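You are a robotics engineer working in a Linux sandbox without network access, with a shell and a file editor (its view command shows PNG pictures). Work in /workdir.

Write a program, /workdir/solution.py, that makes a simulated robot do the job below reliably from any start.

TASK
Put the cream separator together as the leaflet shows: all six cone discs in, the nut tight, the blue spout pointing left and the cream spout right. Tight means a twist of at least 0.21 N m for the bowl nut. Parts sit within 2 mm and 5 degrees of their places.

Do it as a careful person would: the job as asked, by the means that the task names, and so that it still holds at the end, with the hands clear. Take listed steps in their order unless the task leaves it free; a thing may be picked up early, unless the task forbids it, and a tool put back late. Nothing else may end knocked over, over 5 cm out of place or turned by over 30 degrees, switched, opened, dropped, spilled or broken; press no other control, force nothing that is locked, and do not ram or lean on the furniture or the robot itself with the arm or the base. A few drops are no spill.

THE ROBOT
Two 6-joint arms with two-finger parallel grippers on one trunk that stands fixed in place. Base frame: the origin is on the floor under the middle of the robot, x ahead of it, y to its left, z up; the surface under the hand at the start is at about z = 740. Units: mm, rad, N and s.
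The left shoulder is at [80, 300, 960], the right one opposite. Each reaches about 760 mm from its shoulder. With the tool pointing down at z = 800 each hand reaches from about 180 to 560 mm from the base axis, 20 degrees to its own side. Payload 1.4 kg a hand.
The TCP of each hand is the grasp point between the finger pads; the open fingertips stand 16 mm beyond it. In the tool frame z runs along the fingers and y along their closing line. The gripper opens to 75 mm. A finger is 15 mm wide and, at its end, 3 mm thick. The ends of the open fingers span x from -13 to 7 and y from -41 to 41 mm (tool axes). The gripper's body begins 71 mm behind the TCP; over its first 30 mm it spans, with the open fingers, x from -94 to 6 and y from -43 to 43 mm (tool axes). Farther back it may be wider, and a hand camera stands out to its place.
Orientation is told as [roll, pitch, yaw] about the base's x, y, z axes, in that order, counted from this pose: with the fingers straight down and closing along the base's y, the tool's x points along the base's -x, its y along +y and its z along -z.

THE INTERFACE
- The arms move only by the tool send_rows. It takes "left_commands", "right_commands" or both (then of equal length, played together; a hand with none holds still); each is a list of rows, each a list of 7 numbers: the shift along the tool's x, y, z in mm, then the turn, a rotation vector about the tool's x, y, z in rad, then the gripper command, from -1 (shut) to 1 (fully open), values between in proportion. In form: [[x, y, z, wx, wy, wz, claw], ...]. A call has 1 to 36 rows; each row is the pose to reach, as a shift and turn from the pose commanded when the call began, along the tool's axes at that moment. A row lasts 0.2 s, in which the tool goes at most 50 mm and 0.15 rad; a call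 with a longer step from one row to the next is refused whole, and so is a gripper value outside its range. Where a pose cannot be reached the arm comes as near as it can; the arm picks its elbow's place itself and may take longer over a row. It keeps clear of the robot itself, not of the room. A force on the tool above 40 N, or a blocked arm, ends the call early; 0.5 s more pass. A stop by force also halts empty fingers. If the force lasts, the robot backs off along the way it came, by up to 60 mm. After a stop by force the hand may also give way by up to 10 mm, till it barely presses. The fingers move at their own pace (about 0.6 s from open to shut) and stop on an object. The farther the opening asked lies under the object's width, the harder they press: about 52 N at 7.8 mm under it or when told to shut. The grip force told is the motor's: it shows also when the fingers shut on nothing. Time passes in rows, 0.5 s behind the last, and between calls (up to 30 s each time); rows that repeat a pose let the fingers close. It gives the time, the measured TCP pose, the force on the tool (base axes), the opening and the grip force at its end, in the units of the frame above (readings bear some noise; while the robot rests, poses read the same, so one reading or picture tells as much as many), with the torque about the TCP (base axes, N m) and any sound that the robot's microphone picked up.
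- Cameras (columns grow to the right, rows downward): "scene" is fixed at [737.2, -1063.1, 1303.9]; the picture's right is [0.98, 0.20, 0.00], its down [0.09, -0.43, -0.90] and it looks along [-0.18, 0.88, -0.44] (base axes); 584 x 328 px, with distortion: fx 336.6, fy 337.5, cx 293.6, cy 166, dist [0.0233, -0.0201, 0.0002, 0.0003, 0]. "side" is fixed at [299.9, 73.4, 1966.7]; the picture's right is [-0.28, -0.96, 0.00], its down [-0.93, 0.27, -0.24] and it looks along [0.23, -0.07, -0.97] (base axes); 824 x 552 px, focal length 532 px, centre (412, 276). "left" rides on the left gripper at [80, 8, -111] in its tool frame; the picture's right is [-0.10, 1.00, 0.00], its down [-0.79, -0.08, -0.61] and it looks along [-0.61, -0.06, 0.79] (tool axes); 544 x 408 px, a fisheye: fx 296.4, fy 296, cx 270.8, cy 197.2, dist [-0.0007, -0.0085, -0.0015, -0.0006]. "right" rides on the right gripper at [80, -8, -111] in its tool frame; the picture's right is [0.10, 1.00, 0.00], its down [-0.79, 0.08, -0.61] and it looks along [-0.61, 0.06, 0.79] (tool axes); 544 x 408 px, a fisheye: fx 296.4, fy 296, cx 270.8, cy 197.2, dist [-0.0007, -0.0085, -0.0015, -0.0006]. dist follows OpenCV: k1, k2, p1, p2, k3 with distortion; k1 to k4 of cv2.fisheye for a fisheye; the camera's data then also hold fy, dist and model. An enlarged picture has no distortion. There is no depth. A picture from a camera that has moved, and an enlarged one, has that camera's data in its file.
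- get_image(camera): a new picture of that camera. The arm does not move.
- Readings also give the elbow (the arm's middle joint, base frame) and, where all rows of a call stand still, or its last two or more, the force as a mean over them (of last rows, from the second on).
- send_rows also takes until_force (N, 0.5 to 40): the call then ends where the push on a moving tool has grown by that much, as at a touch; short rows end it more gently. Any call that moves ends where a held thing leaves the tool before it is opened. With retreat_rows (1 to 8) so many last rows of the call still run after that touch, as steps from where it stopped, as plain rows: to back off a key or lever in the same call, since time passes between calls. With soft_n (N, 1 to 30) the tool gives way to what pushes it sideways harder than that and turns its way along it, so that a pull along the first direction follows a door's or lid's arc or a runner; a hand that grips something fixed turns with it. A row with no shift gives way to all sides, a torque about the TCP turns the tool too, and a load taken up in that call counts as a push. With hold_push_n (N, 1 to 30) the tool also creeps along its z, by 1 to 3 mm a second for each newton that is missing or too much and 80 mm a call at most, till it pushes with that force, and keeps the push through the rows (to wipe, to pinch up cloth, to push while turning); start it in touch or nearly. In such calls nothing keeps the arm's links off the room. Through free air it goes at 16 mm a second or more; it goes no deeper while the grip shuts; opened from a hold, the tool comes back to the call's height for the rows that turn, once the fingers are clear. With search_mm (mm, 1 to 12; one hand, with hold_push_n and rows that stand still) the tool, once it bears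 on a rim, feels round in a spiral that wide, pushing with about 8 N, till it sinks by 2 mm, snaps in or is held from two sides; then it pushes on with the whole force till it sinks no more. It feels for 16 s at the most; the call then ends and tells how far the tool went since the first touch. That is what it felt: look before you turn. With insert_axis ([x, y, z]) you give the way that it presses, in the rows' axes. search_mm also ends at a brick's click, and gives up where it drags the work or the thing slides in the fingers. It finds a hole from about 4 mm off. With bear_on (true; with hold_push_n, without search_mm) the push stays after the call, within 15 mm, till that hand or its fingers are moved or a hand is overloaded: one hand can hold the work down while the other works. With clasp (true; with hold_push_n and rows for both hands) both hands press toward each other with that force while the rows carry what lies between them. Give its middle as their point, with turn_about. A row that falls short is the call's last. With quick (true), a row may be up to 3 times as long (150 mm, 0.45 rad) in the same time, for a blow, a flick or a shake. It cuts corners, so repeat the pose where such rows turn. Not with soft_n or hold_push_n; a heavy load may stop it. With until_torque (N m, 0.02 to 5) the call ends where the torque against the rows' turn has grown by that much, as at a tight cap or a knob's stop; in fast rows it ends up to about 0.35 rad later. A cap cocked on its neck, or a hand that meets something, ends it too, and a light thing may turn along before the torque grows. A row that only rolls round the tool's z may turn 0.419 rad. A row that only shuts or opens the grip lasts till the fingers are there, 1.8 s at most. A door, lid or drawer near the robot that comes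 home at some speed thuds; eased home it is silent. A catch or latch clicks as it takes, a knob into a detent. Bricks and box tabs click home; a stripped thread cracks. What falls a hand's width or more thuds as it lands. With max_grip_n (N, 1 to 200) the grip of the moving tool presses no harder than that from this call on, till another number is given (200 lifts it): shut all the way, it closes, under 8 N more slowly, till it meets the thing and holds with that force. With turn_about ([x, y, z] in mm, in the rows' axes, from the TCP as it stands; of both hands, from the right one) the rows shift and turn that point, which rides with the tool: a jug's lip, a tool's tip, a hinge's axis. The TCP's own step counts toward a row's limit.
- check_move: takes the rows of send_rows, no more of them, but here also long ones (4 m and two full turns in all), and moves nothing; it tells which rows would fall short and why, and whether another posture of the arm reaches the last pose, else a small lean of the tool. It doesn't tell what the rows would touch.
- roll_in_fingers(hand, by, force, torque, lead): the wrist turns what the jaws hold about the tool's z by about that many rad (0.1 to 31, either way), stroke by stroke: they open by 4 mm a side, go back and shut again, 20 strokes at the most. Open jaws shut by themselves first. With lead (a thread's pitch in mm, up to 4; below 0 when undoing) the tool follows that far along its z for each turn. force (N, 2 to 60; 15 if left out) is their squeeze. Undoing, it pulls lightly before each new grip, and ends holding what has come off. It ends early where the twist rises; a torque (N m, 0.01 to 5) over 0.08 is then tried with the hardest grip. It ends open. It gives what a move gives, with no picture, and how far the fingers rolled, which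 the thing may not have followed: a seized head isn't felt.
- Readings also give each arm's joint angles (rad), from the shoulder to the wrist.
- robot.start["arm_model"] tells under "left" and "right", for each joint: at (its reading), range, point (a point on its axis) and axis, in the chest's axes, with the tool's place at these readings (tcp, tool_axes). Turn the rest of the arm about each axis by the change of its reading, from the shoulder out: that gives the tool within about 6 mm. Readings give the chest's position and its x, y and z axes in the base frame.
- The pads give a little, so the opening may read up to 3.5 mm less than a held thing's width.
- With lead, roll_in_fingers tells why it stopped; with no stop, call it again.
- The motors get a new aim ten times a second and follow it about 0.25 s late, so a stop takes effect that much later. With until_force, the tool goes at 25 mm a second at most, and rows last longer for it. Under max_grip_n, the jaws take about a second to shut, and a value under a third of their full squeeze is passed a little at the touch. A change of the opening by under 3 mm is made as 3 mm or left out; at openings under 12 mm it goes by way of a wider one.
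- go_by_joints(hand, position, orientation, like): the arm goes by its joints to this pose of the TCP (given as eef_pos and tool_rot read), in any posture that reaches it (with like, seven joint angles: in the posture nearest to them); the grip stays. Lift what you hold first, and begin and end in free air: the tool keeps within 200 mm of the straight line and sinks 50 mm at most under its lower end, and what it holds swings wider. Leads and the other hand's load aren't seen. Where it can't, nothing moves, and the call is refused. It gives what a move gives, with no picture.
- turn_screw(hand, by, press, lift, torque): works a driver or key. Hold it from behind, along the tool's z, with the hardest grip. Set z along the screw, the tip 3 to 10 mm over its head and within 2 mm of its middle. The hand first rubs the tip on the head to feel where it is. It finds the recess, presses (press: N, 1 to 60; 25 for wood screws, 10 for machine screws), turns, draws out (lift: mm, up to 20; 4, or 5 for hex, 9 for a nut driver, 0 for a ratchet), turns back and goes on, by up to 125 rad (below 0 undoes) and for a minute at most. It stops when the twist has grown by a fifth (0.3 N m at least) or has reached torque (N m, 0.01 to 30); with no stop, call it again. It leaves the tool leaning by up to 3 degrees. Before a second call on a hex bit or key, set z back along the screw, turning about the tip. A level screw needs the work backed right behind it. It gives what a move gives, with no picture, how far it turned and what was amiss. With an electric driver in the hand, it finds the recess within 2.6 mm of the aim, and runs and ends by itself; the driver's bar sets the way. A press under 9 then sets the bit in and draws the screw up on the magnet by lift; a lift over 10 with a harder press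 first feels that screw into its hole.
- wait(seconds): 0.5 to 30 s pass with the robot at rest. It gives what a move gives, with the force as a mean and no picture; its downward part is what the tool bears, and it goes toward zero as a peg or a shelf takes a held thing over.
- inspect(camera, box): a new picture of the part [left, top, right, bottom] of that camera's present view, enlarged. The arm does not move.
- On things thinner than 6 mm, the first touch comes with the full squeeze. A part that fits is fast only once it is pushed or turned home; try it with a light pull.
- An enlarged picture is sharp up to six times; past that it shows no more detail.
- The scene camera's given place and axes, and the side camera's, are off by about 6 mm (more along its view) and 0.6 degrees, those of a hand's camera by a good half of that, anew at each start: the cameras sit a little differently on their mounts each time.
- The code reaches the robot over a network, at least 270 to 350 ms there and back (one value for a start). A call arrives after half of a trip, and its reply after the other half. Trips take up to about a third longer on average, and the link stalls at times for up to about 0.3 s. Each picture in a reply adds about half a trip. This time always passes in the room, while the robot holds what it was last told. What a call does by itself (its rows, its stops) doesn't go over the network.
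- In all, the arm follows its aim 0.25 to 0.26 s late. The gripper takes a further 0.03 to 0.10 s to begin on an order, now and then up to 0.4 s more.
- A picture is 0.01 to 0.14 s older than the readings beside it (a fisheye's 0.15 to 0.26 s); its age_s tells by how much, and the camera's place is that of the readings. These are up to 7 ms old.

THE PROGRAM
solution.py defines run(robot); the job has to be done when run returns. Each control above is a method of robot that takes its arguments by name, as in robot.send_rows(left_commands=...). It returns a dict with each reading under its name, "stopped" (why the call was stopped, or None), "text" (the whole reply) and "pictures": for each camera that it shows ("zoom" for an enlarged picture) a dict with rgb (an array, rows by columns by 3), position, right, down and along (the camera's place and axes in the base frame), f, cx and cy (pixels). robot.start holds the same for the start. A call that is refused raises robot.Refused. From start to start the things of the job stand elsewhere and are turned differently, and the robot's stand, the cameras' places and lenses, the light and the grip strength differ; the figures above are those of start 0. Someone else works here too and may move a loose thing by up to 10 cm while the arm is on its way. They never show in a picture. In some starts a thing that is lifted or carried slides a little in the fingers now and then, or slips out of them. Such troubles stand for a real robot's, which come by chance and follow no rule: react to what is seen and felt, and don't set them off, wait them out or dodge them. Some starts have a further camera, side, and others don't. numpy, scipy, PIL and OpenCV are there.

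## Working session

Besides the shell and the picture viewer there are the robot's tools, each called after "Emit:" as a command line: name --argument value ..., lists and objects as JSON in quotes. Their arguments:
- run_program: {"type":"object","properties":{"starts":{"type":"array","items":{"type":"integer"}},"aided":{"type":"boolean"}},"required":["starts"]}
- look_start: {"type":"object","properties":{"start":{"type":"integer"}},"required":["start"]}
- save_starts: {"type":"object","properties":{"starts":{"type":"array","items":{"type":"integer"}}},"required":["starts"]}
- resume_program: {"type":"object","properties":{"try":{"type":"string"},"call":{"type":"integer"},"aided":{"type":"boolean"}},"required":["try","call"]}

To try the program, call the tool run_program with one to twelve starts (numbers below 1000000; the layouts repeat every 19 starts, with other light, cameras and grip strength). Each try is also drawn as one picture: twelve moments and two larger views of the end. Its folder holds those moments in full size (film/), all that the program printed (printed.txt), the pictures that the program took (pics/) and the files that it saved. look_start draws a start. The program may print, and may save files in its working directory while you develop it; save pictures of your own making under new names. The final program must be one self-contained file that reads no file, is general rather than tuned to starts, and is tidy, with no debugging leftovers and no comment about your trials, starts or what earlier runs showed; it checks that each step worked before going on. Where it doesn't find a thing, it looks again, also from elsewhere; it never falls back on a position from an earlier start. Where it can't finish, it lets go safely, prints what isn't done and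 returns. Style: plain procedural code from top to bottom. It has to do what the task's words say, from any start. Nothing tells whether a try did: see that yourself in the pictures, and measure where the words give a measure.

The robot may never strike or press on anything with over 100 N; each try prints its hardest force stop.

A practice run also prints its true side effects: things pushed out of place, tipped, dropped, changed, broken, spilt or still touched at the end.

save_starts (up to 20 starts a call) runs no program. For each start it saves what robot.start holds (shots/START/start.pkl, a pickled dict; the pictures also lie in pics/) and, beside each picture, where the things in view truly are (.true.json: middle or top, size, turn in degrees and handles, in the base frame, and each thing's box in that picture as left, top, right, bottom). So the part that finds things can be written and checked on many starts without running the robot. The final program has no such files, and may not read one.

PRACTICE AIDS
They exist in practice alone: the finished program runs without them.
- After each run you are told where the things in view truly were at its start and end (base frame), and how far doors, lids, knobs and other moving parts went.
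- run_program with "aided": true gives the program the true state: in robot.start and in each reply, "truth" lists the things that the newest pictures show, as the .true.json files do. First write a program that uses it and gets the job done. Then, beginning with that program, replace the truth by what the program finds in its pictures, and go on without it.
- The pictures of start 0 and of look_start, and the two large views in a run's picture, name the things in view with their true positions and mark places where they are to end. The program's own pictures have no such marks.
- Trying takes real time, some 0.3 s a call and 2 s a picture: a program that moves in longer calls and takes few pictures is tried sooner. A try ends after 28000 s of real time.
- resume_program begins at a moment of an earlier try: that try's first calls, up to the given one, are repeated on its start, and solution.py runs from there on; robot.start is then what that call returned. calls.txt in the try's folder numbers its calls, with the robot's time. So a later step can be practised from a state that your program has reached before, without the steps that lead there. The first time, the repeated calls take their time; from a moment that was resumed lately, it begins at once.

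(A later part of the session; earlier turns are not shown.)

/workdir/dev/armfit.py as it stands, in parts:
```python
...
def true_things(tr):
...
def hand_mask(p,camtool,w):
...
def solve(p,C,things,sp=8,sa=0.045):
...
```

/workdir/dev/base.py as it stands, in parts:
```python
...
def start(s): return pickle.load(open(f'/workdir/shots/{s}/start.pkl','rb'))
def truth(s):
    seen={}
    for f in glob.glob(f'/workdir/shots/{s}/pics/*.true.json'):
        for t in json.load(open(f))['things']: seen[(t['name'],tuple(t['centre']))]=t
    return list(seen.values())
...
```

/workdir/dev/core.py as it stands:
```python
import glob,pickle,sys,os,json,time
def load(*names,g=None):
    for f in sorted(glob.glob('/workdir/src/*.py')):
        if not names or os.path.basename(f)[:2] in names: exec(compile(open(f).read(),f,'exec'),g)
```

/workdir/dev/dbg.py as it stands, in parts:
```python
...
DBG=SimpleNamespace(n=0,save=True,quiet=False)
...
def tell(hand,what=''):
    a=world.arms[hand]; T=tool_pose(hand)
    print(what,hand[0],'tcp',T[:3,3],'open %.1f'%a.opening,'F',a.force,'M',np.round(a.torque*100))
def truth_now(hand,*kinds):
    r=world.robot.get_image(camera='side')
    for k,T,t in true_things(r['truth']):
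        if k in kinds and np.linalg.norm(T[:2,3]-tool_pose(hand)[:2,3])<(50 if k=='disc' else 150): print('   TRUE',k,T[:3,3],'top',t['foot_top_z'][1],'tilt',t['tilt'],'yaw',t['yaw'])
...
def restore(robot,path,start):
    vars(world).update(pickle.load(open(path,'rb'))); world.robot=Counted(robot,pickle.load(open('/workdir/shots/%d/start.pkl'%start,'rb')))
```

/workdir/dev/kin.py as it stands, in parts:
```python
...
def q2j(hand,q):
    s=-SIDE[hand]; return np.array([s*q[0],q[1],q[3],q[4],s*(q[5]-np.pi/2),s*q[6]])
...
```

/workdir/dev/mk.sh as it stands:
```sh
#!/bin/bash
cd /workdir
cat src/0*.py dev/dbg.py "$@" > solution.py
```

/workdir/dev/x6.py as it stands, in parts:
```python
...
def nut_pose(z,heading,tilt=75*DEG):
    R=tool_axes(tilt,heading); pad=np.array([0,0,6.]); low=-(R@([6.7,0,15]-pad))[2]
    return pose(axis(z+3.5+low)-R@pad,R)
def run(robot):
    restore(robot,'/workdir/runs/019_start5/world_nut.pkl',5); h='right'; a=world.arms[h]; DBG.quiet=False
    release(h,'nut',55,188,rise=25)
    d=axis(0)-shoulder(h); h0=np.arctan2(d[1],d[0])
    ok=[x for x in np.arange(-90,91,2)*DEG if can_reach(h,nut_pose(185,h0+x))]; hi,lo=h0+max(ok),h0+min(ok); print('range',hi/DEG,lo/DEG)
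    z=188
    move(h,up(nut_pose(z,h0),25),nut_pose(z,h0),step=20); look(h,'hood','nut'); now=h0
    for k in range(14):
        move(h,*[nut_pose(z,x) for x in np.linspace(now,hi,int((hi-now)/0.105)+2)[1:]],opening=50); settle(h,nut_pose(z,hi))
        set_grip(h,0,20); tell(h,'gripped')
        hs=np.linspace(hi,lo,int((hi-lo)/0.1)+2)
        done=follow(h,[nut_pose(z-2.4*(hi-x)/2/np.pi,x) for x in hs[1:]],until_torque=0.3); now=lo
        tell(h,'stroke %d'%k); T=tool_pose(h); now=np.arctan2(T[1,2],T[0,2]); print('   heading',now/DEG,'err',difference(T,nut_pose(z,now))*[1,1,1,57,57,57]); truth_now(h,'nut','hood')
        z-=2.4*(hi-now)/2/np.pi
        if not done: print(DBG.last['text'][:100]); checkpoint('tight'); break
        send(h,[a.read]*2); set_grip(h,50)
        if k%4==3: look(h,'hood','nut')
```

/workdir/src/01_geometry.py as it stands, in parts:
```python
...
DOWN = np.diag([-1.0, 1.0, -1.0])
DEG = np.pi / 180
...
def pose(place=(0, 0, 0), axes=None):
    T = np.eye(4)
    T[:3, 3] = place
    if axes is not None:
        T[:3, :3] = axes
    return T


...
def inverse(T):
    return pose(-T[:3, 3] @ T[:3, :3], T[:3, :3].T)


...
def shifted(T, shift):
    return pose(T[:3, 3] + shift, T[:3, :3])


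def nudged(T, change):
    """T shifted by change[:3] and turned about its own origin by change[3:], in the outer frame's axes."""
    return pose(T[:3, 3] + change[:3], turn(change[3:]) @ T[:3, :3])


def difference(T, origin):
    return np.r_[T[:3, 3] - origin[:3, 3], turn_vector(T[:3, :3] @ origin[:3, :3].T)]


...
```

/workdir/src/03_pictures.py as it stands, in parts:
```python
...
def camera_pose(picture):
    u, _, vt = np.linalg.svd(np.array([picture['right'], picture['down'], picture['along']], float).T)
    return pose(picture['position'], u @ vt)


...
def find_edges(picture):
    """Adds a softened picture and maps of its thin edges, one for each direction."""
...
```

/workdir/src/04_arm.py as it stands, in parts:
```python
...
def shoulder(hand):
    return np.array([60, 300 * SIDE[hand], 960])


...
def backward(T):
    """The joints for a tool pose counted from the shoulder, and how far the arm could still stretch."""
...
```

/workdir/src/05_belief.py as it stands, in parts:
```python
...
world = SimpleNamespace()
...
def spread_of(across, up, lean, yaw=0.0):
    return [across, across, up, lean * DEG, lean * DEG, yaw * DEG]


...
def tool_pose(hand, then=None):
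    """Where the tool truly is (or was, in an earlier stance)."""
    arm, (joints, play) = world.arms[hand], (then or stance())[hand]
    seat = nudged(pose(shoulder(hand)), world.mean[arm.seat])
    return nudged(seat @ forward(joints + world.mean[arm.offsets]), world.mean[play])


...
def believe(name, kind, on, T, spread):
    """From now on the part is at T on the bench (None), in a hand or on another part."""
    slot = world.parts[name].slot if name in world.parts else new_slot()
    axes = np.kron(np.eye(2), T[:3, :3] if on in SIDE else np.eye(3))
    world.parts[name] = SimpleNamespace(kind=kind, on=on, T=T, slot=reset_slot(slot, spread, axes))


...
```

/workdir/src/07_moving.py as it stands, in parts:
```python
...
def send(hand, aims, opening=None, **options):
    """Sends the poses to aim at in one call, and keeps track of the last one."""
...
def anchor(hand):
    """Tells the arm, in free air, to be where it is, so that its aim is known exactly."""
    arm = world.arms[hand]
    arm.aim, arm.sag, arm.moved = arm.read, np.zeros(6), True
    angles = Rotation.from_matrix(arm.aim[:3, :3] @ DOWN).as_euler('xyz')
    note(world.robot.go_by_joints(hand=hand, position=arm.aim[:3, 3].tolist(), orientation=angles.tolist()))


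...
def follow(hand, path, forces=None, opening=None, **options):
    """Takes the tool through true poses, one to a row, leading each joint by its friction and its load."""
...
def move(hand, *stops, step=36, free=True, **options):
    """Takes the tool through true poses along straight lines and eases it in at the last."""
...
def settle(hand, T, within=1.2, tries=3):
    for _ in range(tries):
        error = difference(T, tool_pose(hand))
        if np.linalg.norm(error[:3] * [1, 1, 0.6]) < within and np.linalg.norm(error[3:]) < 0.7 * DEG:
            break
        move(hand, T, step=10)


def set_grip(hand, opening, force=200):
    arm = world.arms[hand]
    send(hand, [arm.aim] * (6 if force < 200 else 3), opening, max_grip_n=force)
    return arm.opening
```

Emit:
resume_program --try "019_start5" --call 231 --aided true

```text
start 5: the program ran to its end; ended at 730 s after 95 calls; force stops 0; side effects: none; picture: runs/020_start5/film.png
truly, at the start (base frame, mm): sealing ring middle [432.0, 464.0, 762.0], turned -91.0 degrees; cone disc middle [430.0, 376.0, 769.0], turned -91.0 degrees; cone disc middle [429.0, 288.0, 769.0], turned -91.0 degrees; cone disc middle [427.0, 200.0, 769.0], turned -91.0 degrees; cone disc middle [522.0, 462.0, 769.0], turned -91.0 degrees; cone disc middle [520.0, 374.0, 769.0], turned -91.0 degrees; cone disc middle [519.0, 286.0, 769.0], turned -91.0 degrees; necked disc middle [517.0, 198.0, 778.0], turned -91.0 degrees; bowl hood middle [481.0, 13.0, 773.0], turned -174.0 degrees; milk spout middle [680.0, 236.0, 770.0], turned 121.0 degrees; cream spout middle [541.0, -225.0, 761.0], turned -65.0 degrees; float chamber middle [773.0, -49.0, 768.0], turned 61.0 degrees; float middle [488.0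, -451.0, 752.0], turned -83.0 degrees; milk can middle [709.0, -452.0, 783.0], turned 178.0 degrees; bowl nut middle [413.0, -66.0, 746.0], turned -48.0 degrees; peg board middle [474.0, 331.0, 760.0], turned -91.0 degrees
truly, at the end (base frame, mm): sealing ring middle [432.0, 465.0, 762.0], turned -93.0 degrees; cone disc middle [595.0, 0.0, 871.0], turned -130.0 degrees; cone disc middle [594.0, 0.0, 867.0], turned -120.0 degrees; cone disc middle [595.0, 0.0, 863.0], turned -107.0 degrees; cone disc middle [594.0, 0.0, 882.0], turned -134.0 degrees; cone disc middle [594.0, 0.0, 879.0], turned -127.0 degrees; cone disc middle [594.0, 0.0, 875.0], turned -115.0 degrees; necked disc middle [595.0, 0.0, 895.0], turned -105.0 degrees; bowl hood middle [594.0, 0.0, 883.0], turned -169.0 degrees; milk spout middle [680.0, 236.0, 770.0], turned 121.0 degrees; cream spout middle [541.0, -225.0, 761.0], turned -65.0 degrees; float chamber middle [773.0, -49.0, 768.0], turned 61.0 degrees; float middle [488.0, -451.0, 752.0], turned -83.0 degrees; milk can middle [709.0, -452.0, 783.0], turned 178.0 degrees; bowl nut middle [595.0, 0.0, 925.0], turned -5.0 degrees; separator crank middle [686.0, 0.0, 769.0], turned to -0.0 degrees (shut 0.0, open 360.0)
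truly, parts that move: separator crank turns from 0 (shut) to 360 (open) degrees: -0 at the start, -0 to -0 on the way, -0 at the end
0 yaw -169.0
   TRUE nut [595.   0. 923.] top 935.0 tilt 0 yaw 44.0
   see#6 r z hood fit 0.90 OK at [593.5  -1.1 850.7] axis [-0.3 -0.2] inno [-0.4  0.2 -1.3] dist 142
   see#7 r z nut fit 0.33 NO at [594.5  -1.4 929.9] axis [-0.2  0. ] inno [-0.1 -0.1  0.2] dist 147
gripped r tcp [594.   -6.9 936.1] open 29.2 F [-1.6 -0.2  0.6] M [7. 1. 3.]
stroke 8 r tcp [590.3  -0.3 934.1] open 29.2 F [-3.2 -6.7 -0.1] M [-5. -1.  1.]
   heading -32.48542530109008 err [ 1.6 -1.5 -2.   0.6 -0.1 -0.1]
   TRUE hood [594.   0. 849.] top 916.0 tilt 0 yaw -169.0
   TRUE nut [595.   0. 922.] top 934.0 tilt 0 yaw -79.0
gripped r tcp [593.9  -7.2 936. ] open 28.8 F [-4.2  0.4  0.2] M [7. 4. 6.]
stroke 9 r tcp [591.9  -1.  934.3] open 27.4 F [-5.  -5.8  0.9] M [13. -8.  4.]
   heading -32.99756988170064 err [ 3.1 -2.3 -1.   0.8 -0.4 -0.2]
   TRUE hood [594.   0. 849.] top 916.0 tilt 0 yaw -169.0
   TRUE nut [595.   0. 921.] top 933.0 tilt 0 yaw 169.0
gripped r tcp [594.1  -8.5 934.2] open 28.4 F [-3.2  0.  -0.4] M [ 0. -5.  1.]
stroke 10 r tcp [589.2   0.8 932.3] open 27.4 F [ 3.6  3.4 -0.2] M [ 2. -3.  0.]
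   heading -32.926098767822836 err [ 0.4 -0.5 -2.1  0.2  0.  -0. ]
   TRUE hood [594.   0. 849.] top 916.0 tilt 0 yaw -169.0
   TRUE nut [595.   0. 921.] top 933.0 tilt 0 yaw 35.0
gripped r tcp [594.4  -7.1 930.8] open 28.4 F [-0.5  0.  -0.2] M [ -3. -13.  -2.]
stroke 11 r tcp [589.8   0.3 928.6] open 27.4 F [-3.4 -7.   0.3] M [  2. -10.  -1.]
   heading -32.857610536797026 err [ 1.  -1.  -4.9  0.5  0.3 -0.1]
   TRUE hood [594.   0. 849.] top 916.0 tilt 0 yaw -169.0
   TRUE nut [595.   0. 920.] top 932.0 tilt 0 yaw -99.0
   see#8 r z hood fit 0.89 OK at [593.5  -1.1 850.7] axis [-0.3 -0.1] inno [-0.3 -0.3 -0.9] dist 142
   see#9 r z nut fit 0.28 NO at [593.8  -1.1 929.6] axis [-0.2  0.1] inno [-0.1 -0.  -0.6] dist 148
gripped r tcp [594.4  -6.9 932. ] open 28.4 F [0.1 0.3 0.6] M [-2. -2.  0.]
stroke 12 r tcp [591.3  -0.4 930.1] open 27.4 F [-1.5 -6.5 -0.6] M [7. 1. 4.]
   heading -32.88642315644328 err [ 2.5 -1.7 -2.6  0.4  0.1 -0.1]
   TRUE hood [594.   0. 849.] top 916.0 tilt 0 yaw -169.0
   TRUE nut [595.   0. 919.] top 931.0 tilt 0 yaw 127.0
gripped r tcp [594.2  -7.3 931.3] open 28.8 F [-4.2 -0.1  0. ] M [ 0. -7.  1.]
stroke 13 r tcp [591.   -0.1 929.7] open 27.7 F [3.1 4.3 1.5] M [ 0. 17. 11.]
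   heading -32.780866460232666 err [ 2.2 -1.4 -2.3  0.2 -0.2 -0.1]
   TRUE hood [594.   0. 849.] top 916.0 tilt 0 yaw -169.0
   TRUE nut [595.   0. 919.] top 931.0 tilt 0 yaw -5.0
```

View /workdir/tmp/a.png

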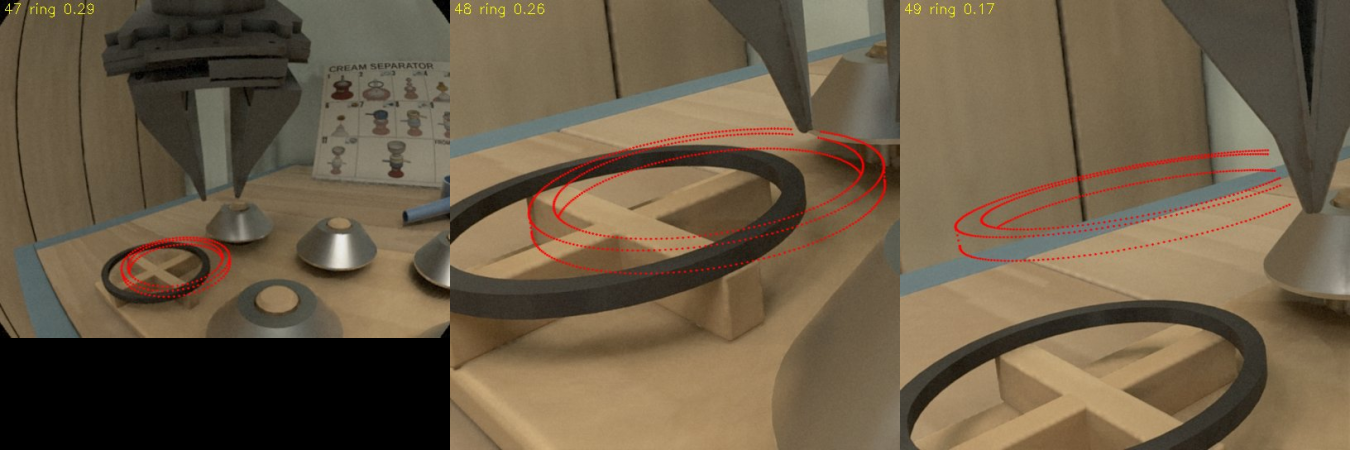

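```bash
cd /workdir && sed -i "s|^    vars(world).update(pickle.load(open(path,'rb'))); world.robot=Counted(robot,pickle.load(open('/workdir/shots/%d/start.pkl'%start,'rb')))|&\n    if 'left_eef_pos' in robot.start: note(robot.start)|" dev/dbg.py && tail -3 runs/020_start5/calls.txt && python - <<'EOF'
s=open('/workdir/dev/x6.py').read()
s=s[:s.index('def run')]+'''def run(robot):
    restore(robot,'/workdir/runs/019_start5/world_nut.pkl',5); h='right'; a=world.arms[h]; DBG.quiet=False
    believe('nut','nut','base',pose([0,0,179]),spread_of(1,3,2,3)); a.grip=0.33; anchor(h)
    hi,lo=91*DEG,-33*DEG; z=179; now=lo
    for k in range(7):
        move(h,*[nut_pose(z,x) for x in np.linspace(now,hi,int((hi-now)/0.105)+2)[1:]],opening=50); settle(h,nut_pose(z,hi))
        set_grip(h,0,20); tell(h,'gripped')
        hs=np.linspace(hi,lo,25)
        for i in range(1,25,4 if k>1 else 24):
            done=follow(h,[nut_pose(z-2*(hi-x)/2/np.pi,x) for x in hs[i:i+(4 if k>1 else 24)]])
            T=tool_pose(h); now=np.arctan2(T[1,2],T[0,2]); tell(h,'  stroke %d heading %.1f of %.1f'%(k,now/DEG,hs[min(24,i+3)]/DEG))
            if k>1: truth_now(h,'nut')
        z=max(176,z-2*(hi-now)/2/np.pi)
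        send(h,[a.read]*2); set_grip(h,50)
    print(DBG.last['text'], DBG.last.keys())
'''
open('/workdir/dev/x7.py','w').write(s)
EOF
dev/mk.sh dev/x0.py dev/x7.py; cat dev/armfit.py | head -70; ls runs/019_start5/pics | head -20
```

```text
324 727.2 s get_image
325 728.6 s send_rows
326 730.3 s send_rows
from core import *; load('01','02','03',g=globals())
from base import montage, truth
from fing import MOUNT
NAME={'sealing ring':'ring','cone disc':'disc','bowl hood':'hood','bowl nut':'nut','float chamber':'chamber','milk can':'can'}
def true_things(tr):
    out=[]
    for t in tr:
        k=NAME.get(t['name'],t['name'])
        if k not in SECTION: continue
        y=t['yaw']*DEG; c=np.array(t['centre'][:2])
        if k.endswith('spout'): c=c-37*np.array([np.cos(y),np.sin(y)])
        out.append([k,pose([*c,t['foot_top_z'][0]],spin(2,y))])
    return out
def hand_mask(p,camtool,w):
    m=np.full(p['rgb'].shape[:2],255,np.uint8); B=inverse(camtool)
    poly=np.vstack([FINGER_OUTER[::-1],FINGER_INNER,[(-60,0,-62),(7,0,-71),(7,24,-71)]])
    for s in (1,-1):
        q=np.vstack([np.linspace(a,b,4) for a,b in zip(poly,np.roll(poly,-1,0))]); q=(q+[0,w/2,0])*[1,s,1]
        cv2.fillPoly(m,[np.round(project(p,carry_points(B,q))).astype(np.int32)],0)
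    m[295:]=0; m[:1]=0; m[:,:1]=0; m[:,-1:]=0
    yy,xx=np.mgrid[:408,:544]; m[np.hypot(xx-p['cx'],yy-p['cy'])>308]=0
    return cv2.erode(m,np.ones((11,11),np.uint8))>0
def scene_edges(things,C,f,px):
    E=[];ids=[]
    for i,(k,T) in enumerate(things):
        d=np.linalg.norm(T[:3,3]-C[:3,3]); bl=[s for j,(k2,T2) in enumerate(things) if j!=i and k2!='ring' and np.linalg.norm(T2[:3,3]-C[:3,3])<d+30 for s in solids(k2,T2)]
        P,D,W=part_edges(k,T,C[:3,3],px*d/f,bl); E.append((carry_points(T,P),D@T[:3,:3].T,W)); ids.append(np.full(len(P),i))
    return [np.concatenate(c) for c in zip(*E)],np.concatenate(ids)
def cam_moves(p,C,E):
    # pixel motion for a change of the camera (shift, turn about itself, base axes)
    c=carry_points(inverse(C),E[0]); d=E[1]@C[:3,:3]
    px,nr,w,mv=drawn(p,np.eye(4),(c,d,E[2])); R=C[:3,:3].T
    return px,nr,w,-np.concatenate([mv[...,:3]@R,mv[...,3:]@R],-1)
def solve(p,C,things,sp=8,sa=0.045):
    best=[]
    E,_=scene_edges(things,C,p['f'],9); px,nr,w,mv=cam_moves(p,C,E); L=np.diag([sp]*3+[sa]*3)
    if len(px)<40: return None
    for z in search(p,px,nr,w,mv@L):
        C1=nudged(C,L@z)
        E,_=scene_edges(things,C1,p['f'],7); px,nr,w,mv=cam_moves(p,C1,E); L2=np.diag([3]*3+[0.012]*3)
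        if len(px)<40: continue
        C1=nudged(C1,L2@search(p,px,nr,w,mv@L2)[0])
        E,_=scene_edges(things,C1,p['f'],4)
        for half in (4,3,3,2,2):
            px,nr,w,mv=cam_moves(p,C1,E); off,cl=edge_offsets(p,px,nr,half); A=np.einsum('ni,nik->nk',nr,mv); x=np.zeros(6)
            for _ in range(4):
                ww=w*cl/(1+((off-A@x)/(half/4))**2); H=(A*ww[:,None]).T@A; x=np.linalg.solve(H+np.diag([.01]*3+[100]*3),A.T@(ww*off))
            C1=nudged(C1,x)
        best.append((edge_score(p,1,px,nr,w),C1,H,len(px)))
    return max(best,key=lambda b:b[0]) if best else None
if __name__=='__main__':
    np.set_printoptions(suppress=True,precision=1,linewidth=160)
    fx=pickle.load(open('/workdir/tmp/fing.pkl','rb'))[26:].reshape(6,6)*[2,2,2,.003,.003,.003]
    i=int(sys.argv[1]); s=(0,4,9)[i]; out=[]
    things=true_things(truth(s))
    for p in pickle.load(open(f'/workdir/runs/010_start{s}/log.pkl','rb')):
        if p['tag']!='arm': continue
        h=p['cam']; st=p['state'][h]; Tt=pose(st['p'],st['R']); M=nudged(inverse(Tt)@camera_pose(p),fx[2*i+(h=='left')])
        p['free']=hand_mask(p,M,st['w']); find_edges(p); r=solve(p,Tt@M,things)
        if r is None: print('none'); continue
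        sc,C,H,n=r; d=difference(C@inverse(M),Tt)
        print(h[0],round(float(sc),2),n,np.array(st['q'])*57.3,d[:3],d[3:]/DEG)
        p.clear(); out.append(dict(h=h,sc=sc,n=n,C=C,M=M,T=Tt,q=st['q'],H=H))
    pickle.dump(out,open(f'/workdir/tmp/arm{s}.pkl','wb'))
000_left.json
000_left.png
000_right.json
000_right.png
000_scene.json
000_scene.png
000_side.json
000_side.png
003_left.json
003_left.png
006_left.json
006_left.png
009_right.json
009_right.png
012_right.json
012_right.png
017_left.json
017_left.png
019_zoom.json
019_zoom.png
```

Emit:
resume_program --try "020_start5" --call 326 --aided true

```text
start 5: the program ran to its end; ended at 916 s after 95 calls; force stops 0; side effects: none; picture: runs/021_start5/film.png
truly, at the start (base frame, mm): sealing ring middle [432.0, 464.0, 762.0], turned -91.0 degrees; cone disc middle [430.0, 376.0, 769.0], turned -91.0 degrees; cone disc middle [429.0, 288.0, 769.0], turned -91.0 degrees; cone disc middle [427.0, 200.0, 769.0], turned -91.0 degrees; cone disc middle [522.0, 462.0, 769.0], turned -91.0 degrees; cone disc middle [520.0, 374.0, 769.0], turned -91.0 degrees; cone disc middle [519.0, 286.0, 769.0], turned -91.0 degrees; necked disc middle [517.0, 198.0, 778.0], turned -91.0 degrees; bowl hood middle [481.0, 13.0, 773.0], turned -174.0 degrees; milk spout middle [680.0, 236.0, 770.0], turned 121.0 degrees; cream spout middle [541.0, -225.0, 761.0], turned -65.0 degrees; float chamber middle [773.0, -49.0, 768.0], turned 61.0 degrees; float middle [488.0, -451.0, 752.0], turned -83.0 degrees; milk can middle [709.0, -452.0, 783.0], turned 178.0 degrees; bowl nut middle [413.0, -66.0, 746.0], turned -48.0 degrees; peg board middle [474.0, 331.0, 760.0], turned -91.0 degrees
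truly, at the end (base frame, mm): sealing ring middle [432.0, 465.0, 762.0], turned -93.0 degrees; bowl hood middle [595.0, 0.0, 883.0], turned -169.0 degrees; milk spout middle [680.0, 236.0, 770.0], turned 121.0 degrees; cream spout middle [541.0, -225.0, 761.0], turned -65.0 degrees; float chamber middle [773.0, -49.0, 768.0], turned 61.0 degrees; float middle [488.0, -451.0, 752.0], turned -83.0 degrees; milk can middle [709.0, -452.0, 783.0], turned 178.0 degrees; bowl nut middle [595.0, 0.0, 923.0], turned -35.0 degrees; separator crank middle [686.0, 0.0, 769.0], turned to -0.0 degrees (shut 0.0, open 360.0); peg board middle [474.0, 331.0, 760.0], turned -91.0 degrees; separator leaflet middle [924.0, 293.0, 873.0], turned -89.0 degrees
truly, parts that move: separator crank turns from 0 (shut) to 360 (open) degrees: -0 at the start, -0 to -0 on the way, -0 at the end
.1 of -33.0 r tcp [590.4  -1.3 931.1] open 29.2 F [-2.8 -7.1 -0.2] M [-10.  -1.  21.]
   TRUE nut [595.   0. 917.] top 929.0 tilt 0 yaw -35.0
gripped r tcp [592.4  -7.6 932.6] open 28.8 F [2.7 0.2 1.2] M [-11.  -6. -11.]
  stroke 6 heading 71.5 of 70.3 r tcp [589.5  -7.8 931.9] open 27.7 F [ 3.  -0.9 -0.2] M [-4.  1. 30.]
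   TRUE nut [595.   0. 917.] top 929.0 tilt 0 yaw -35.0
  stroke 6 heading 50.1 of 49.7 r tcp [588.2  -5.6 932. ] open 29.2 F [ 2.9  1.  -0.4] M [-5.  0.  9.]
   TRUE nut [595.   0. 917.] top 929.0 tilt 0 yaw -35.0
  stroke 6 heading 30.0 of 29.0 r tcp [587.2  -4.1 931.7] open 27.4 F [2.4 0.2 0.6] M [-4.  1. 25.]
   TRUE nut [595.   0. 917.] top 929.0 tilt 0 yaw -35.0
  stroke 6 heading 9.5 of 8.3 r tcp [587.8  -1.8 930.8] open 29.2 F [-1.7 -2.6  1.1] M [-1. -7. 19.]
   TRUE nut [595.   0. 917.] top 929.0 tilt 0 yaw -35.0
  stroke 6 heading -12.2 of -12.3 r tcp [586.2  -0.7 930.7] open 27.4 F [-2.5 -3.8  0.5] M [-1. -1.  3.]
   TRUE nut [595.   0. 917.] top 929.0 tilt 0 yaw -35.0
  stroke 6 heading -32.9 of -33.0 r tcp [589.1  -0.8 930.2] open 29.2 F [-4.3 -6.  -0.3] M [-5.  2. 16.]
   TRUE nut [595.   0. 917.] top 929.0 tilt 0 yaw -35.0
clock: 915.6
left_eef_pos: [331.3, 387.8, 1010.2]
left_tool_rot: [0.045, -0.466, 0.147]
left_ft_force: [0.3, -0.5, -0.3]
left_mean force: [-0.15, -0.03, -0.12]
left_ft_torque: [0.01, 0.0, 0.02]
left_grip_width: 54.7
left_gripper_force: 0.1
left_joint angles: [-0.307, -0.209, 0.0, 1.916, 0.967, 1.543, -0.143]
left_elbow: [26.9, 288.9, 1218.1]
right_eef_pos: [592.9, 5.4, 939.1]
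right_tool_rot: [0.332, -1.276, -0.899]
right_ft_force: [-2.2, -3.3, -0.6]
right_mean force: [-4.08, -4.89, -0.83]
right_ft_torque: [0.02, -0.05, 0.0]
right_grip_width: 50.0
right_gripper_force: 0.0
right_joint angles: [0.752, 1.08, 0.0, 0.744, 0.578, 2.761, 0.892]
right_elbow: [243.9, -126.9, 1084.1]
right joints allow a turn about the tool's z of: [1.047, -0.349]
chest position: [-0.1, -0.1, 960.0]
chest axes: [[1.0, 0.0, 0.0], [0.0, 1.0, 0.0], [0.0, 0.0, 1.0]] dict_keys(['stopped', 'text', 'clock', 'left_eef_pos', 'left_tool_rot', 'left_ft_force', 'left_mean force', 'left_ft_torque', 'left_grip_width', 'left_gripper_force', 'left_joint angles', 'left_elbow', 'right_eef_pos', 'right_tool_rot', 'right_ft_force', 'right_mean force', 'right_ft_torque', 'right_grip_width', 'right_gripper_force', 'right_joint angles', 'right_elbow', "right joints allow a turn about the tool's z of", 'chest position', 'chest axes', 'truth', 'pictures'])
```

```bash
cd /workdir && cat dev/armreg.py; cat runs/019_start5/pics/017_left.json; ls runs/019_start5/pics | grep left.png
```

```text
from core import *; load('01',g=globals())
from kin import q2j
np.set_printoptions(suppress=True,precision=2,linewidth=170)
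def chain(hand,j):
    H=spin(2,j[0]); o=[np.array([60,300*SIDE[hand],960.])]; ax=[np.array([0,0,1.])]
    p=o[0]+H@[20,0,0]; o.append(p); ax.append(H[:,1])
    p=p+H@spin(1,j[1])@[0,0,264]; o.append(p); ax.append(H[:,1])
    p=p+H@spin(1,j[1]+j[2])@[-60,0,245]; o.append(p); ax.append(H[:,1])
    R=H@spin(1,j[1]+j[2]+j[3]); p=p+R@[0,0,74]; o.append(p); ax.append(R[:,0]); R=R@spin(0,j[4]); o.append(p); ax.append(R[:,2]); R=R@spin(2,j[5])
    return np.array(o),np.array(ax),pose(p+R@[44,0,166.3],R)
def grav(o,ax,T):
    # masses: upper arm, forearm, wrist, hand
    ms=[(1,1.5,(o[1]+o[2])/2),(2,1.0,(o[2]+o[3])/2),(3,0.45,o[4]),(5,1.0,carry_points(T,[-35,0,-105]))]
    return np.array([sum(np.cross(c-o[i],[0,0,-9.81*m])@ax[i] for k,m,c in ms if k>=i) for i in range(6)])/1000
for s in (0,4,9):
  Ds=pickle.load(open(f'/workdir/tmp/arm{s}.pkl','rb'))
  for h in SIDE:
    D=[d for d in Ds if d['h']==h and d['sc']>0.15]
    rows=[]; prev=None
    for d in D:
        j=q2j(h,d['q']); o,ax,T=chain(h,j); Tt=d['T']; e=difference(d['C']@inverse(d['M']),Tt)
        J=np.vstack([np.cross(ax,Tt[:3,3]-o).T,ax.T]); g=grav(o,ax,T)
        sg=np.sign(j-prev) if prev is not None else np.zeros(6); prev=j
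        Mm=np.block([[Tt[:3,:3],np.zeros((3,3))],[np.zeros((3,3)),Tt[:3,:3]]])
        Bs=np.block([[np.eye(3),np.cross(np.eye(3),Tt[:3,3]-o[0]).T],[np.zeros((3,3)),np.eye(3)]])
        rows.append((e,J,g,sg,Mm,Bs,difference(T,Tt)))
    W=np.r_[[1/.7]*3,[1/(.15*DEG)]*3]
    for name,f,pr in (('nog',lambda J,g,sg,M,B:np.c_[J,M,0*J[:,1:]*g[1:],J*sg,B],[.04]*6+[1]*3+[.005]*3+[.01]*5+[.005]+[1e-6]*5+[2]*3+[.01]*3),
                      ('all',lambda J,g,sg,M,B:np.c_[J,M,J[:,1:]*g[1:],J*sg,B],[.04]*6+[1]*3+[.005]*3+[.01]*5+[.005]+[1e-6]*5+[2]*3+[.01]*3)):
        A=np.vstack([f(*r[1:6])*W[:,None] for r in rows]); y=np.concatenate([r[0]*W for r in rows]); w=np.ones(len(y))
        for _ in range(5):
            x=np.linalg.solve((A*w[:,None]).T@A+np.diag(1/np.array(pr)**2),A.T@(w*y)); r=y-A@x; w=1/(1+(r/3)**2)
        r=(r.reshape(-1,6)/W); r[:,3:]/=DEG
        print(s,h,name,len(D),'res',1.48*np.median(np.abs(r),0),'off',x[:6]/DEG)
        if name=='nog': print('       mount',x[6:9],x[9:12]/DEG,'grav',x[12:17]/DEG,'back',x[17:23]/DEG,'base',x[23:26],x[26:]/DEG)
    0 and print('   fk-read',np.std([r[6] for r in rows],0)*[1,1,1,57,57,57],np.mean([r[6] for r in rows],0)*[1,1,1,57,57,57])
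{"position": [354.6, 353.7, 850.5], "right": [-0.6394, 0.7683, 0.0278], "down": [0.0622, 0.0156, 0.998], "along": [0.7663, 0.6399, -0.0577], "f": 296.4, "cx": 270.8, "cy": 197.2, "fy": 296.0, "dist": [-0.0007, -0.0085, -0.0015, -0.0006], "model": "fisheye", "age_s": 0.23}000_left.png
003_left.png
006_left.png
017_left.png
043_left.png
070_left.png
096_left.png
120_left.png
147_left.png
170_left.png
195_left.png
220_left.png
```

```bash
cd /workdir && cut -c1-150 runs/021_start5/printed.txt | head -52; python - <<'EOF'
import sys; sys.path.insert(0,'dev')
import pickle,numpy as np
from kin import q2j
np.set_printoptions(suppress=True,precision=0,linewidth=170)
for d in pickle.load(open('tmp/arm0.pkl','rb')):
    if d['h']=='left': print(q2j('left',d['q'])*57.3,round(float(d['sc']),2))
EOF
python dev/armreg.py
```

```text
gripped r tcp [592.6  -7.2 929.5] open 29.2 F [-6.2 -0.4 -0.1] M [  3. -10.   3.]
  stroke 0 heading -32.8 of 70.3 r tcp [589.   -1.  927.4] open 28.4 F [-2.8 -5.9  0.1] M [11. -4.  4.]
gripped r tcp [592.2  -7.9 931.2] open 29.2 F [-5.3 -0.8 -0.2] M [8. 2. 8.]
  stroke 1 heading -33.4 of 70.3 r tcp [588.3  -0.4 928.7] open 29.2 F [-2.5 -5.9 -0.2] M [ 7.  1. -2.]
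gripped r tcp [592.6  -6.9 930.2] open 27.4 F [-5.3 -0.3 -0.5] M [ 4. -6. -2.]
  stroke 2 heading 70.6 of 70.3 r tcp [591.6  -5.6 929.7] open 27.4 F [ 5.4  2.3 -0.4] M [-2.  6.  1.]
   TRUE nut [595.   0. 917.] top 929.0 tilt 0 yaw 92.0
  stroke 2 heading 50.2 of 49.7 r tcp [591.4  -3.7 930. ] open 27.4 F [ 2.7  1.8 -0.2] M [ 2. -6. -1.]
   TRUE nut [595.   0. 917.] top 929.0 tilt 0 yaw 72.0
  stroke 2 heading 29.4 of 29.0 r tcp [590.3  -2.1 929.7] open 27.4 F [ 5.8  2.9 -1.1] M [ 1. -1.  9.]
   TRUE nut [595.   0. 917.] top 929.0 tilt 0 yaw 51.0
  stroke 2 heading 9.2 of 8.3 r tcp [590.2  -1.3 928.9] open 27.4 F [-0.8 -1.6  0.1] M [ 5. -7. 10.]
   TRUE nut [595.   0. 917.] top 929.0 tilt 0 yaw 31.0
  stroke 2 heading -12.1 of -12.3 r tcp [590.   -0.8 928.3] open 27.4 F [-2.5 -2.9 -0.2] M [ 9. -4.  1.]
   TRUE nut [595.   0. 917.] top 929.0 tilt 0 yaw 10.0
  stroke 2 heading -33.2 of -33.0 r tcp [589.3  -1.1 927.8] open 27.4 F [-4.6 -6.4  0. ] M [-4. -2. -6.]
   TRUE nut [595.   0. 916.] top 928.0 tilt 0 yaw -11.0
gripped r tcp [592.5  -7.2 928.2] open 28.1 F [-4.7  0.  -0.5] M [ 7. -5.  8.]
  stroke 3 heading 71.4 of 70.3 r tcp [591.4  -5.5 928.3] open 27.7 F [4.1 1.2 0.9] M [-5. -7. 22.]
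   TRUE nut [595.   0. 917.] top 929.0 tilt 0 yaw -35.0
  stroke 3 heading 49.7 of 49.7 r tcp [593.6  -3.2 929. ] open 28.8 F [ 7.7  4.1 -1.7] M [ 2. -3. 23.]
   TRUE nut [595.   0. 917.] top 929.0 tilt 0 yaw -35.0
  stroke 3 heading 30.0 of 29.0 r tcp [589.2  -2.6 928.9] open 27.4 F [ 5.8  2.  -0.4] M [-7. -4. 15.]
   TRUE nut [595.   0. 917.] top 929.0 tilt 0 yaw -35.0
  stroke 3 heading 10.0 of 8.3 r tcp [591.8  -0.6 928.8] open 29.2 F [ 6.6  1.6 -1.1] M [ -3. -10.  30.]
   TRUE nut [595.   0. 917.] top 929.0 tilt 0 yaw -35.0
  stroke 3 heading -11.8 of -12.3 r tcp [589.7  -0.8 928.2] open 27.4 F [-0.6 -1.9 -0.2] M [-7.  1.  7.]
   TRUE nut [595.   0. 917.] top 929.0 tilt 0 yaw -35.0
  stroke 3 heading -32.5 of -33.0 r tcp [590.4  -1.5 927.8] open 29.2 F [-2.9 -5.7 -0.5] M [-5. -2. 27.]
   TRUE nut [595.   0. 917.] top 929.0 tilt 0 yaw -35.0
gripped r tcp [592.5  -8.6 926. ] open 32.0 F [-5.3 -0.1  0.1] M [ 3. -6.  2.]
   STOPPED stopped in row 5 (right hand): the held thing left the tool; the commanded pose is now the measured one
  stroke 4 heading 71.9 of 70.3 r tcp [589.8  -5.3 929.6] open 27.7 F [-6.1 -1.4 -0.8] M [ 9. -3.  6.]
   TRUE nut [595.   0. 917.] top 929.0 tilt 0 yaw -35.0
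  stroke 4 heading 49.8 of 49.7 r tcp [593.7  -3.  930.5] open 28.8 F [ 7.3  3.7 -2.3] M [ 0. -5. 23.]
   TRUE nut [595.   0. 917.] top 929.0 tilt 0 yaw -35.0
  stroke 4 heading 30.0 of 29.0 r tcp [590.2  -2.  930. ] open 27.4 F [ 0.4 -1.9 -0.4] M [-6.  3. 37.]
   TRUE nut [595.   0. 917.] top 929.0 tilt 0 yaw -35.0
  stroke 4 heading 9.7 of 8.3 r tcp [591.8  -0.6 929.5] open 29.2 F [ 2.1 -2.6 -1.3] M [-8. -7. 12.]
   TRUE nut [595.   0. 917.] top 929.0 tilt 0 yaw -35.0
  stroke 4 heading -12.1 of -12.3 r tcp [591.   -1.2 929. ] open 27.4 F [-1.5 -2.2  2.3] M [-6. 14.  0.]
   TRUE nut [595.   0. 917.] top 929.0 tilt 0 yaw -35.0
  stroke 4 heading -33.0 of -33.0 r tcp [590.5  -1.5 928.9] open 29.2 F [-1.6 -4.2 -1.3] M [-7.  4. 22.]
   TRUE nut [595.   0. 917.] top 929.0 tilt 0 yaw -35.0
gripped r tcp [592.9  -6.8 932.5] open 28.8 F [4.  0.4 2. ] M [ -4.  -7. -15.]
  stroke 5 heading 71.0 of 70.3 r tcp [590.9  -4.7 931.7] open 27.7 F [2.1 0.3 1.6] M [-3.  4. 26.]
   TRUE nut [595.   0. 917.] top 929.0 tilt 0 yaw -35.0
  stroke 5 heading 49.9 of 49.7 r tcp [593.4  -3.  932.6] open 28.8 F [ 7.4  3.6 -0.8] M [  0. -11.  19.]
   TRUE nut [595.   0. 917.] top 929.0 tilt 0 yaw -35.0
  stroke 5 heading 30.1 of 29.0 r tcp [589.8  -2.6 932.4] open 27.4 F [ 5.8  3.1 -0.5] M [-6. -1. 14.]
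   TRUE nut [595.   0. 917.] top 929.0 tilt 0 yaw -35.0
  stroke 5 heading 10.3 of 8.3 r tcp [591.3  -0.9 931.9] open 29.2 F [ 1.9 -1.7 -0.4] M [-10. -17.  41.]
[-0.  8. 80. 72. -0.  0.] 0.24
[-2. 21. 90. 37. 14. -1.] 0.21
[-63.  29. 103.   4. -44. -36.] 0.25
[-10.  32.  62.  74.  -7. -26.] 0.26
[-30.  21. 110.  10. -34. -17.] 0.26
[-45.   3. 124.   3. -24. -18.] 0.28
[-37.  39.  59.  62.  -1.  -1.] 0.24
[ -5.  -7. 113.  44.  12.  31.] 0.3
[ -2.  -7. 113.  45.  13.  34.] 0.29
[ -5.  -8. 114.  44.  12.  32.] 0.3
[ -5.  -8. 112.  46.  12.  32.] 0.29
[ -5.  -8. 114.  44.  12.  32.] 0.29
[-37.  -3. 127.   8. -15. -13.] 0.26
[-34.  10.  90.  58. -20. -41.] 0.26
[  8. -10. 134.  14.  15.  -8.] 0.24
[-9. 52. 35. 80.  3. 11.] 0.26
[-21.  31.  71.  48.  26.  36.] 0.21
[-33.  -7. 140.  -1.  -1.   1.] 0.24
[-23.  45.  59.  46.  22.  32.] 0.21
[-22.  44.  60.  45.  23.  34.] 0.22
[-23.  45.  59.  45.  23.  33.] 0.22
[-23.  45.  56.  48.  23.  33.] 0.21
[-23.  45.  58.  46.  23.  33.] 0.21
[-11.  22.  70.  73.   0.   1.] 0.23
[-10.  38.  65.  59.  17.  18.] 0.26
[-14. -15. 146.   1.  38.  29.] 0.22
[-45.  -7. 113.  36. -15. -19.] 0.24
[-40. -18. 127.  36. -27. -47.] 0.31
[-16.  17. 102.  27.   8.  12.] 0.27
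[-48.  -5. 117.  39. -22. -34.] 0.26
[-46.  -7. 118.  39. -22. -32.] 0.26
[-48.  -6. 117.  39. -22. -34.] 0.27
[-48.  -6. 115.  42. -22. -34.] 0.26
[-48.  -6. 117.  40. -22. -34.] 0.26
[-26.  24.  76.  56.  -2.  -1.] 0.23
0 left nog 35 res [0.51 0.86 0.81 0.1  0.24 0.2 ] off [ 0.14  0.71  0.02 -2.05  0.07  3.45]
       mount [ 1.94 -0.96 -2.44] [ 0.1  -0.28  0.11] grav [0. 0. 0. 0. 0.] back [-0.13  0.   -0.    0.   -0.   -0.  ] base [-8.13 -2.69  1.16] [ 0.34 -0.82  0.01]
0 left all 35 res [0.47 0.9  1.06 0.11 0.15 0.14] off [ 0.11  0.31  0.25 -1.98  0.09  3.45]
0 right nog 35 res [0.45 0.66 0.47 0.1  0.15 0.1 ] off [0.8  0.7  0.09 0.35 2.85 1.93]
       mount [ 0.65 -0.08 -0.84] [0.03 0.18 0.04] grav [0. 0. 0. 0. 0.] back [-0.11 -0.   -0.    0.    0.   -0.  ] base [ 0.75  2.05 -3.67] [ 0.06 -1.24  0.05]
0 right all 35 res [0.54 0.61 0.42 0.1  0.1  0.08] off [ 0.81  0.51 -0.08  0.4   2.86  1.91]
4 left nog 35 res [0.57 0.67 0.79 0.15 0.17 0.16] off [-0.12  0.86 -0.13  0.51 -0.26 -2.53]
       mount [ 1.75 -0.01 -0.54] [ 0.12 -0.38 -0.04] grav [0. 0. 0. 0. 0.] back [-0.11 -0.   -0.    0.   -0.   -0.  ] base [1.95 2.27 0.27] [ 0.26 -0.58 -0.01]
4 left all 35 res [0.51 0.65 0.81 0.15 0.17 0.12] off [-0.12  0.72 -0.35  0.57 -0.25 -2.52]
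4 right nog 35 res [0.41 0.6  0.53 0.08 0.12 0.08] off [-0.37  0.68 -0.22 -1.5  -1.57  0.13]
       mount [ 0.9  -0.21 -0.93] [ 0.17 -0.11  0.  ] grav [0. 0. 0. 0. 0.] back [-0.08  0.   -0.    0.    0.   -0.  ] base [-8.07 -0.77 -1.66] [-0.14 -0.88 -0.02]
4 right all 35 res [0.41 0.69 0.65 0.12 0.08 0.08] off [-0.33  0.33 -0.79 -1.43 -1.5   0.17]
9 left nog 35 res [0.6  0.55 0.69 0.11 0.11 0.12] off [-0.64  0.25  0.26 -2.95 -1.7   0.76]
       mount [ 1.01  0.83 -0.21] [-0.3  -0.03 -0.04] grav [0. 0. 0. 0. 0.] back [-0.12  0.    0.   -0.   -0.   -0.  ] base [-10.67  -1.73   0.85] [ 0.18 -0.66 -0.04]
9 left all 35 res [0.71 0.55 0.6  0.06 0.12 0.11] off [-0.66 -0.11  0.54 -2.92 -1.7   0.79]
9 right nog 35 res [0.49 0.62 0.38 0.07 0.06 0.12] off [ 0.23  0.47 -0.23 -0.21  0.67  2.81]
       mount [ 0.65  0.63 -0.41] [-0.05  0.01  0.  ] grav [0. 0. 0. 0. 0.] back [-0.12 -0.    0.   -0.   -0.   -0.  ] base [-2.99 -1.92 -2.96] [ 0.01 -0.56  0.01]
9 right all 35 res [0.55 0.65 0.35 0.08 0.07 0.1 ] off [ 0.23  0.49 -0.51 -0.19  0.66  2.79]
```

```bash
cd /workdir && tail -1 runs/021_start5/calls.txt && python - <<'EOF'
s=open('/workdir/dev/x6.py').read()
s=s[:s.index('def run')]+'''def run(robot):
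    restore(robot,'/workdir/runs/019_start5/world_nut.pkl',5); h='right'; a=world.arms[h]; DBG.quiet=False
    believe('nut','nut','base',pose([0,0,177]),spread_of(1,3,2,3)); a.grip=0.33; anchor(h); known=set(DBG.last)
    hi,lo=60*DEG,0*DEG; z=178; now=-33*DEG
    for k,f in enumerate((26,33,42,200)):
        move(h,*[nut_pose(z,x) for x in np.linspace(now,hi,int((hi-now)/0.105)+2)[1:]],opening=50); settle(h,nut_pose(z,hi))
        set_grip(h,0,f); tell(h,'gripped %.1f'%DBG.last[h+'_gripper_force'])
        hs=np.linspace(hi,lo,13); out=[]
        for i in range(1,13):
            done=follow(h,[nut_pose(z,hs[i])])
            T=tool_pose(h); now=np.arctan2(T[1,2],T[0,2]); out.append('%.0f/%.1f/%.2f'%((now-hs[i])/DEG,a.opening,a.torque[2]))
            for key in set(DBG.last)-known: print(key,DBG.last[key])
        print(f,*out); truth_now(h,'nut')
        send(h,[a.read]*2); set_grip(h,50)
'''
open('/workdir/dev/x7.py','w').write(s)
EOF
dev/mk.sh dev/x0.py dev/x7.py
cat > dev/off1.py <<'EOF'
from armfit import *
load('04',g=globals())
from PIL import Image
np.set_printoptions(suppress=True,precision=1,linewidth=160)
things=true_things(truth(5)); st=pickle.load(open('/workdir/shots/5/start.pkl','rb'))
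ax=Rotation.from_euler('xyz',st['left_tool_rot']).as_matrix()@DOWN; M0=inverse(pose(st['left_eef_pos'],ax))@camera_pose(st['pictures']['left'])
M=nudged(M0,np.r_[4.2,-3.8,-2.5,0,0,0]); gone=[]
order=[i for i,t in enumerate(things) if t[0]=='disc']; 
for n,g in (('003',None),('006',None),('017',None),('043',None),('070',2),('096',1),('120',0),('147',5)):
    if g is not None: gone.append(order[g])
    p=json.load(open(f'/workdir/runs/019_start5/pics/{n}_left.json')); p['rgb']=np.array(Image.open(f'/workdir/runs/019_start5/pics/{n}_left.png').convert('RGB'))
    Tt=camera_pose(p)@inverse(M0); p['free']=hand_mask(p,M,18 if n=='017' else 75); find_edges(p)
    sc,C,H,k=solve(p,Tt@M,[t for i,t in enumerate(things) if i not in gone],sp=8,sa=0.05); Tr=C@inverse(M)
    j=backward(shifted(Tt,-shoulder('left')))[0]; j2=backward(shifted(Tr,-shoulder('left')))[0]
    print(n,'%.2f'%sc,k,j/DEG,'dq',(j2-j)/DEG,difference(Tr,Tt)*[1,1,1,57,57,57])
EOF
cd dev && python off1.py
```

```text
421 915.6 s send_rows
003 0.35 1219 [-2.7 -5.6 98.1 69.   7.5 20.8] dq [ 0.8  4.9 -3.5  5.2  0.6  0.4] [-4.   2.3 -7.4 -0.2  6.5  0.2]
006 0.32 1191 [ -2.4 -23.5 115.   48.2   6.7  11.4] dq [ 0.8  4.8 -1.8  3.6  1.1  0.4] [ -1.8   1.1 -17.6  -0.5   6.5  -0.1]
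017 0.44 850 [ 13.6  18.4 130.1 -14.  -20.5 -22.4] dq [-1.   5.2 -6.2  8.1  0.7 -1.3] [  4.5  -9.  -21.1  -2.8   6.   -0.5]
043 0.32 1505 [-16.5  11.7 143.3 -24.3  -1.5  -0.4] dq [ 1.6  5.2 -5.5  7.   1.8  1.1] [  2.8   5.6 -21.8   1.3   6.5  -0.5]
070 0.29 1318 [ -3.3   7.2 148.1 -24.6  -2.6  -1.8] dq [ 0.4  5.9 -5.7  6.5  1.1 -0. ] [  3.   -0.7 -22.   -0.4   6.7  -0.4]
096 0.31 1150 [ 12.4   8.6 146.6 -24.7   0.9   2.5] dq [-0.9  6.  -5.8  6.5  0.4 -1.1] [  4.7  -7.  -22.7  -2.4   6.3  -0.5]
120 0.31 1043 [ -1.3  22.4 126.6 -18.6   1.7   3.3] dq [ 0.1  5.1 -6.7  8.5  0.7 -0.4] [  2.6  -1.9 -21.6  -0.6   6.8  -0.1]
147 0.30 976 [ 10.4  23.3 124.9 -17.9   2.6   4.9] dq [-1.   5.2 -6.6  8.   0.1 -1.1] [  4.5  -8.1 -22.5  -2.    6.3  -0.2]
```

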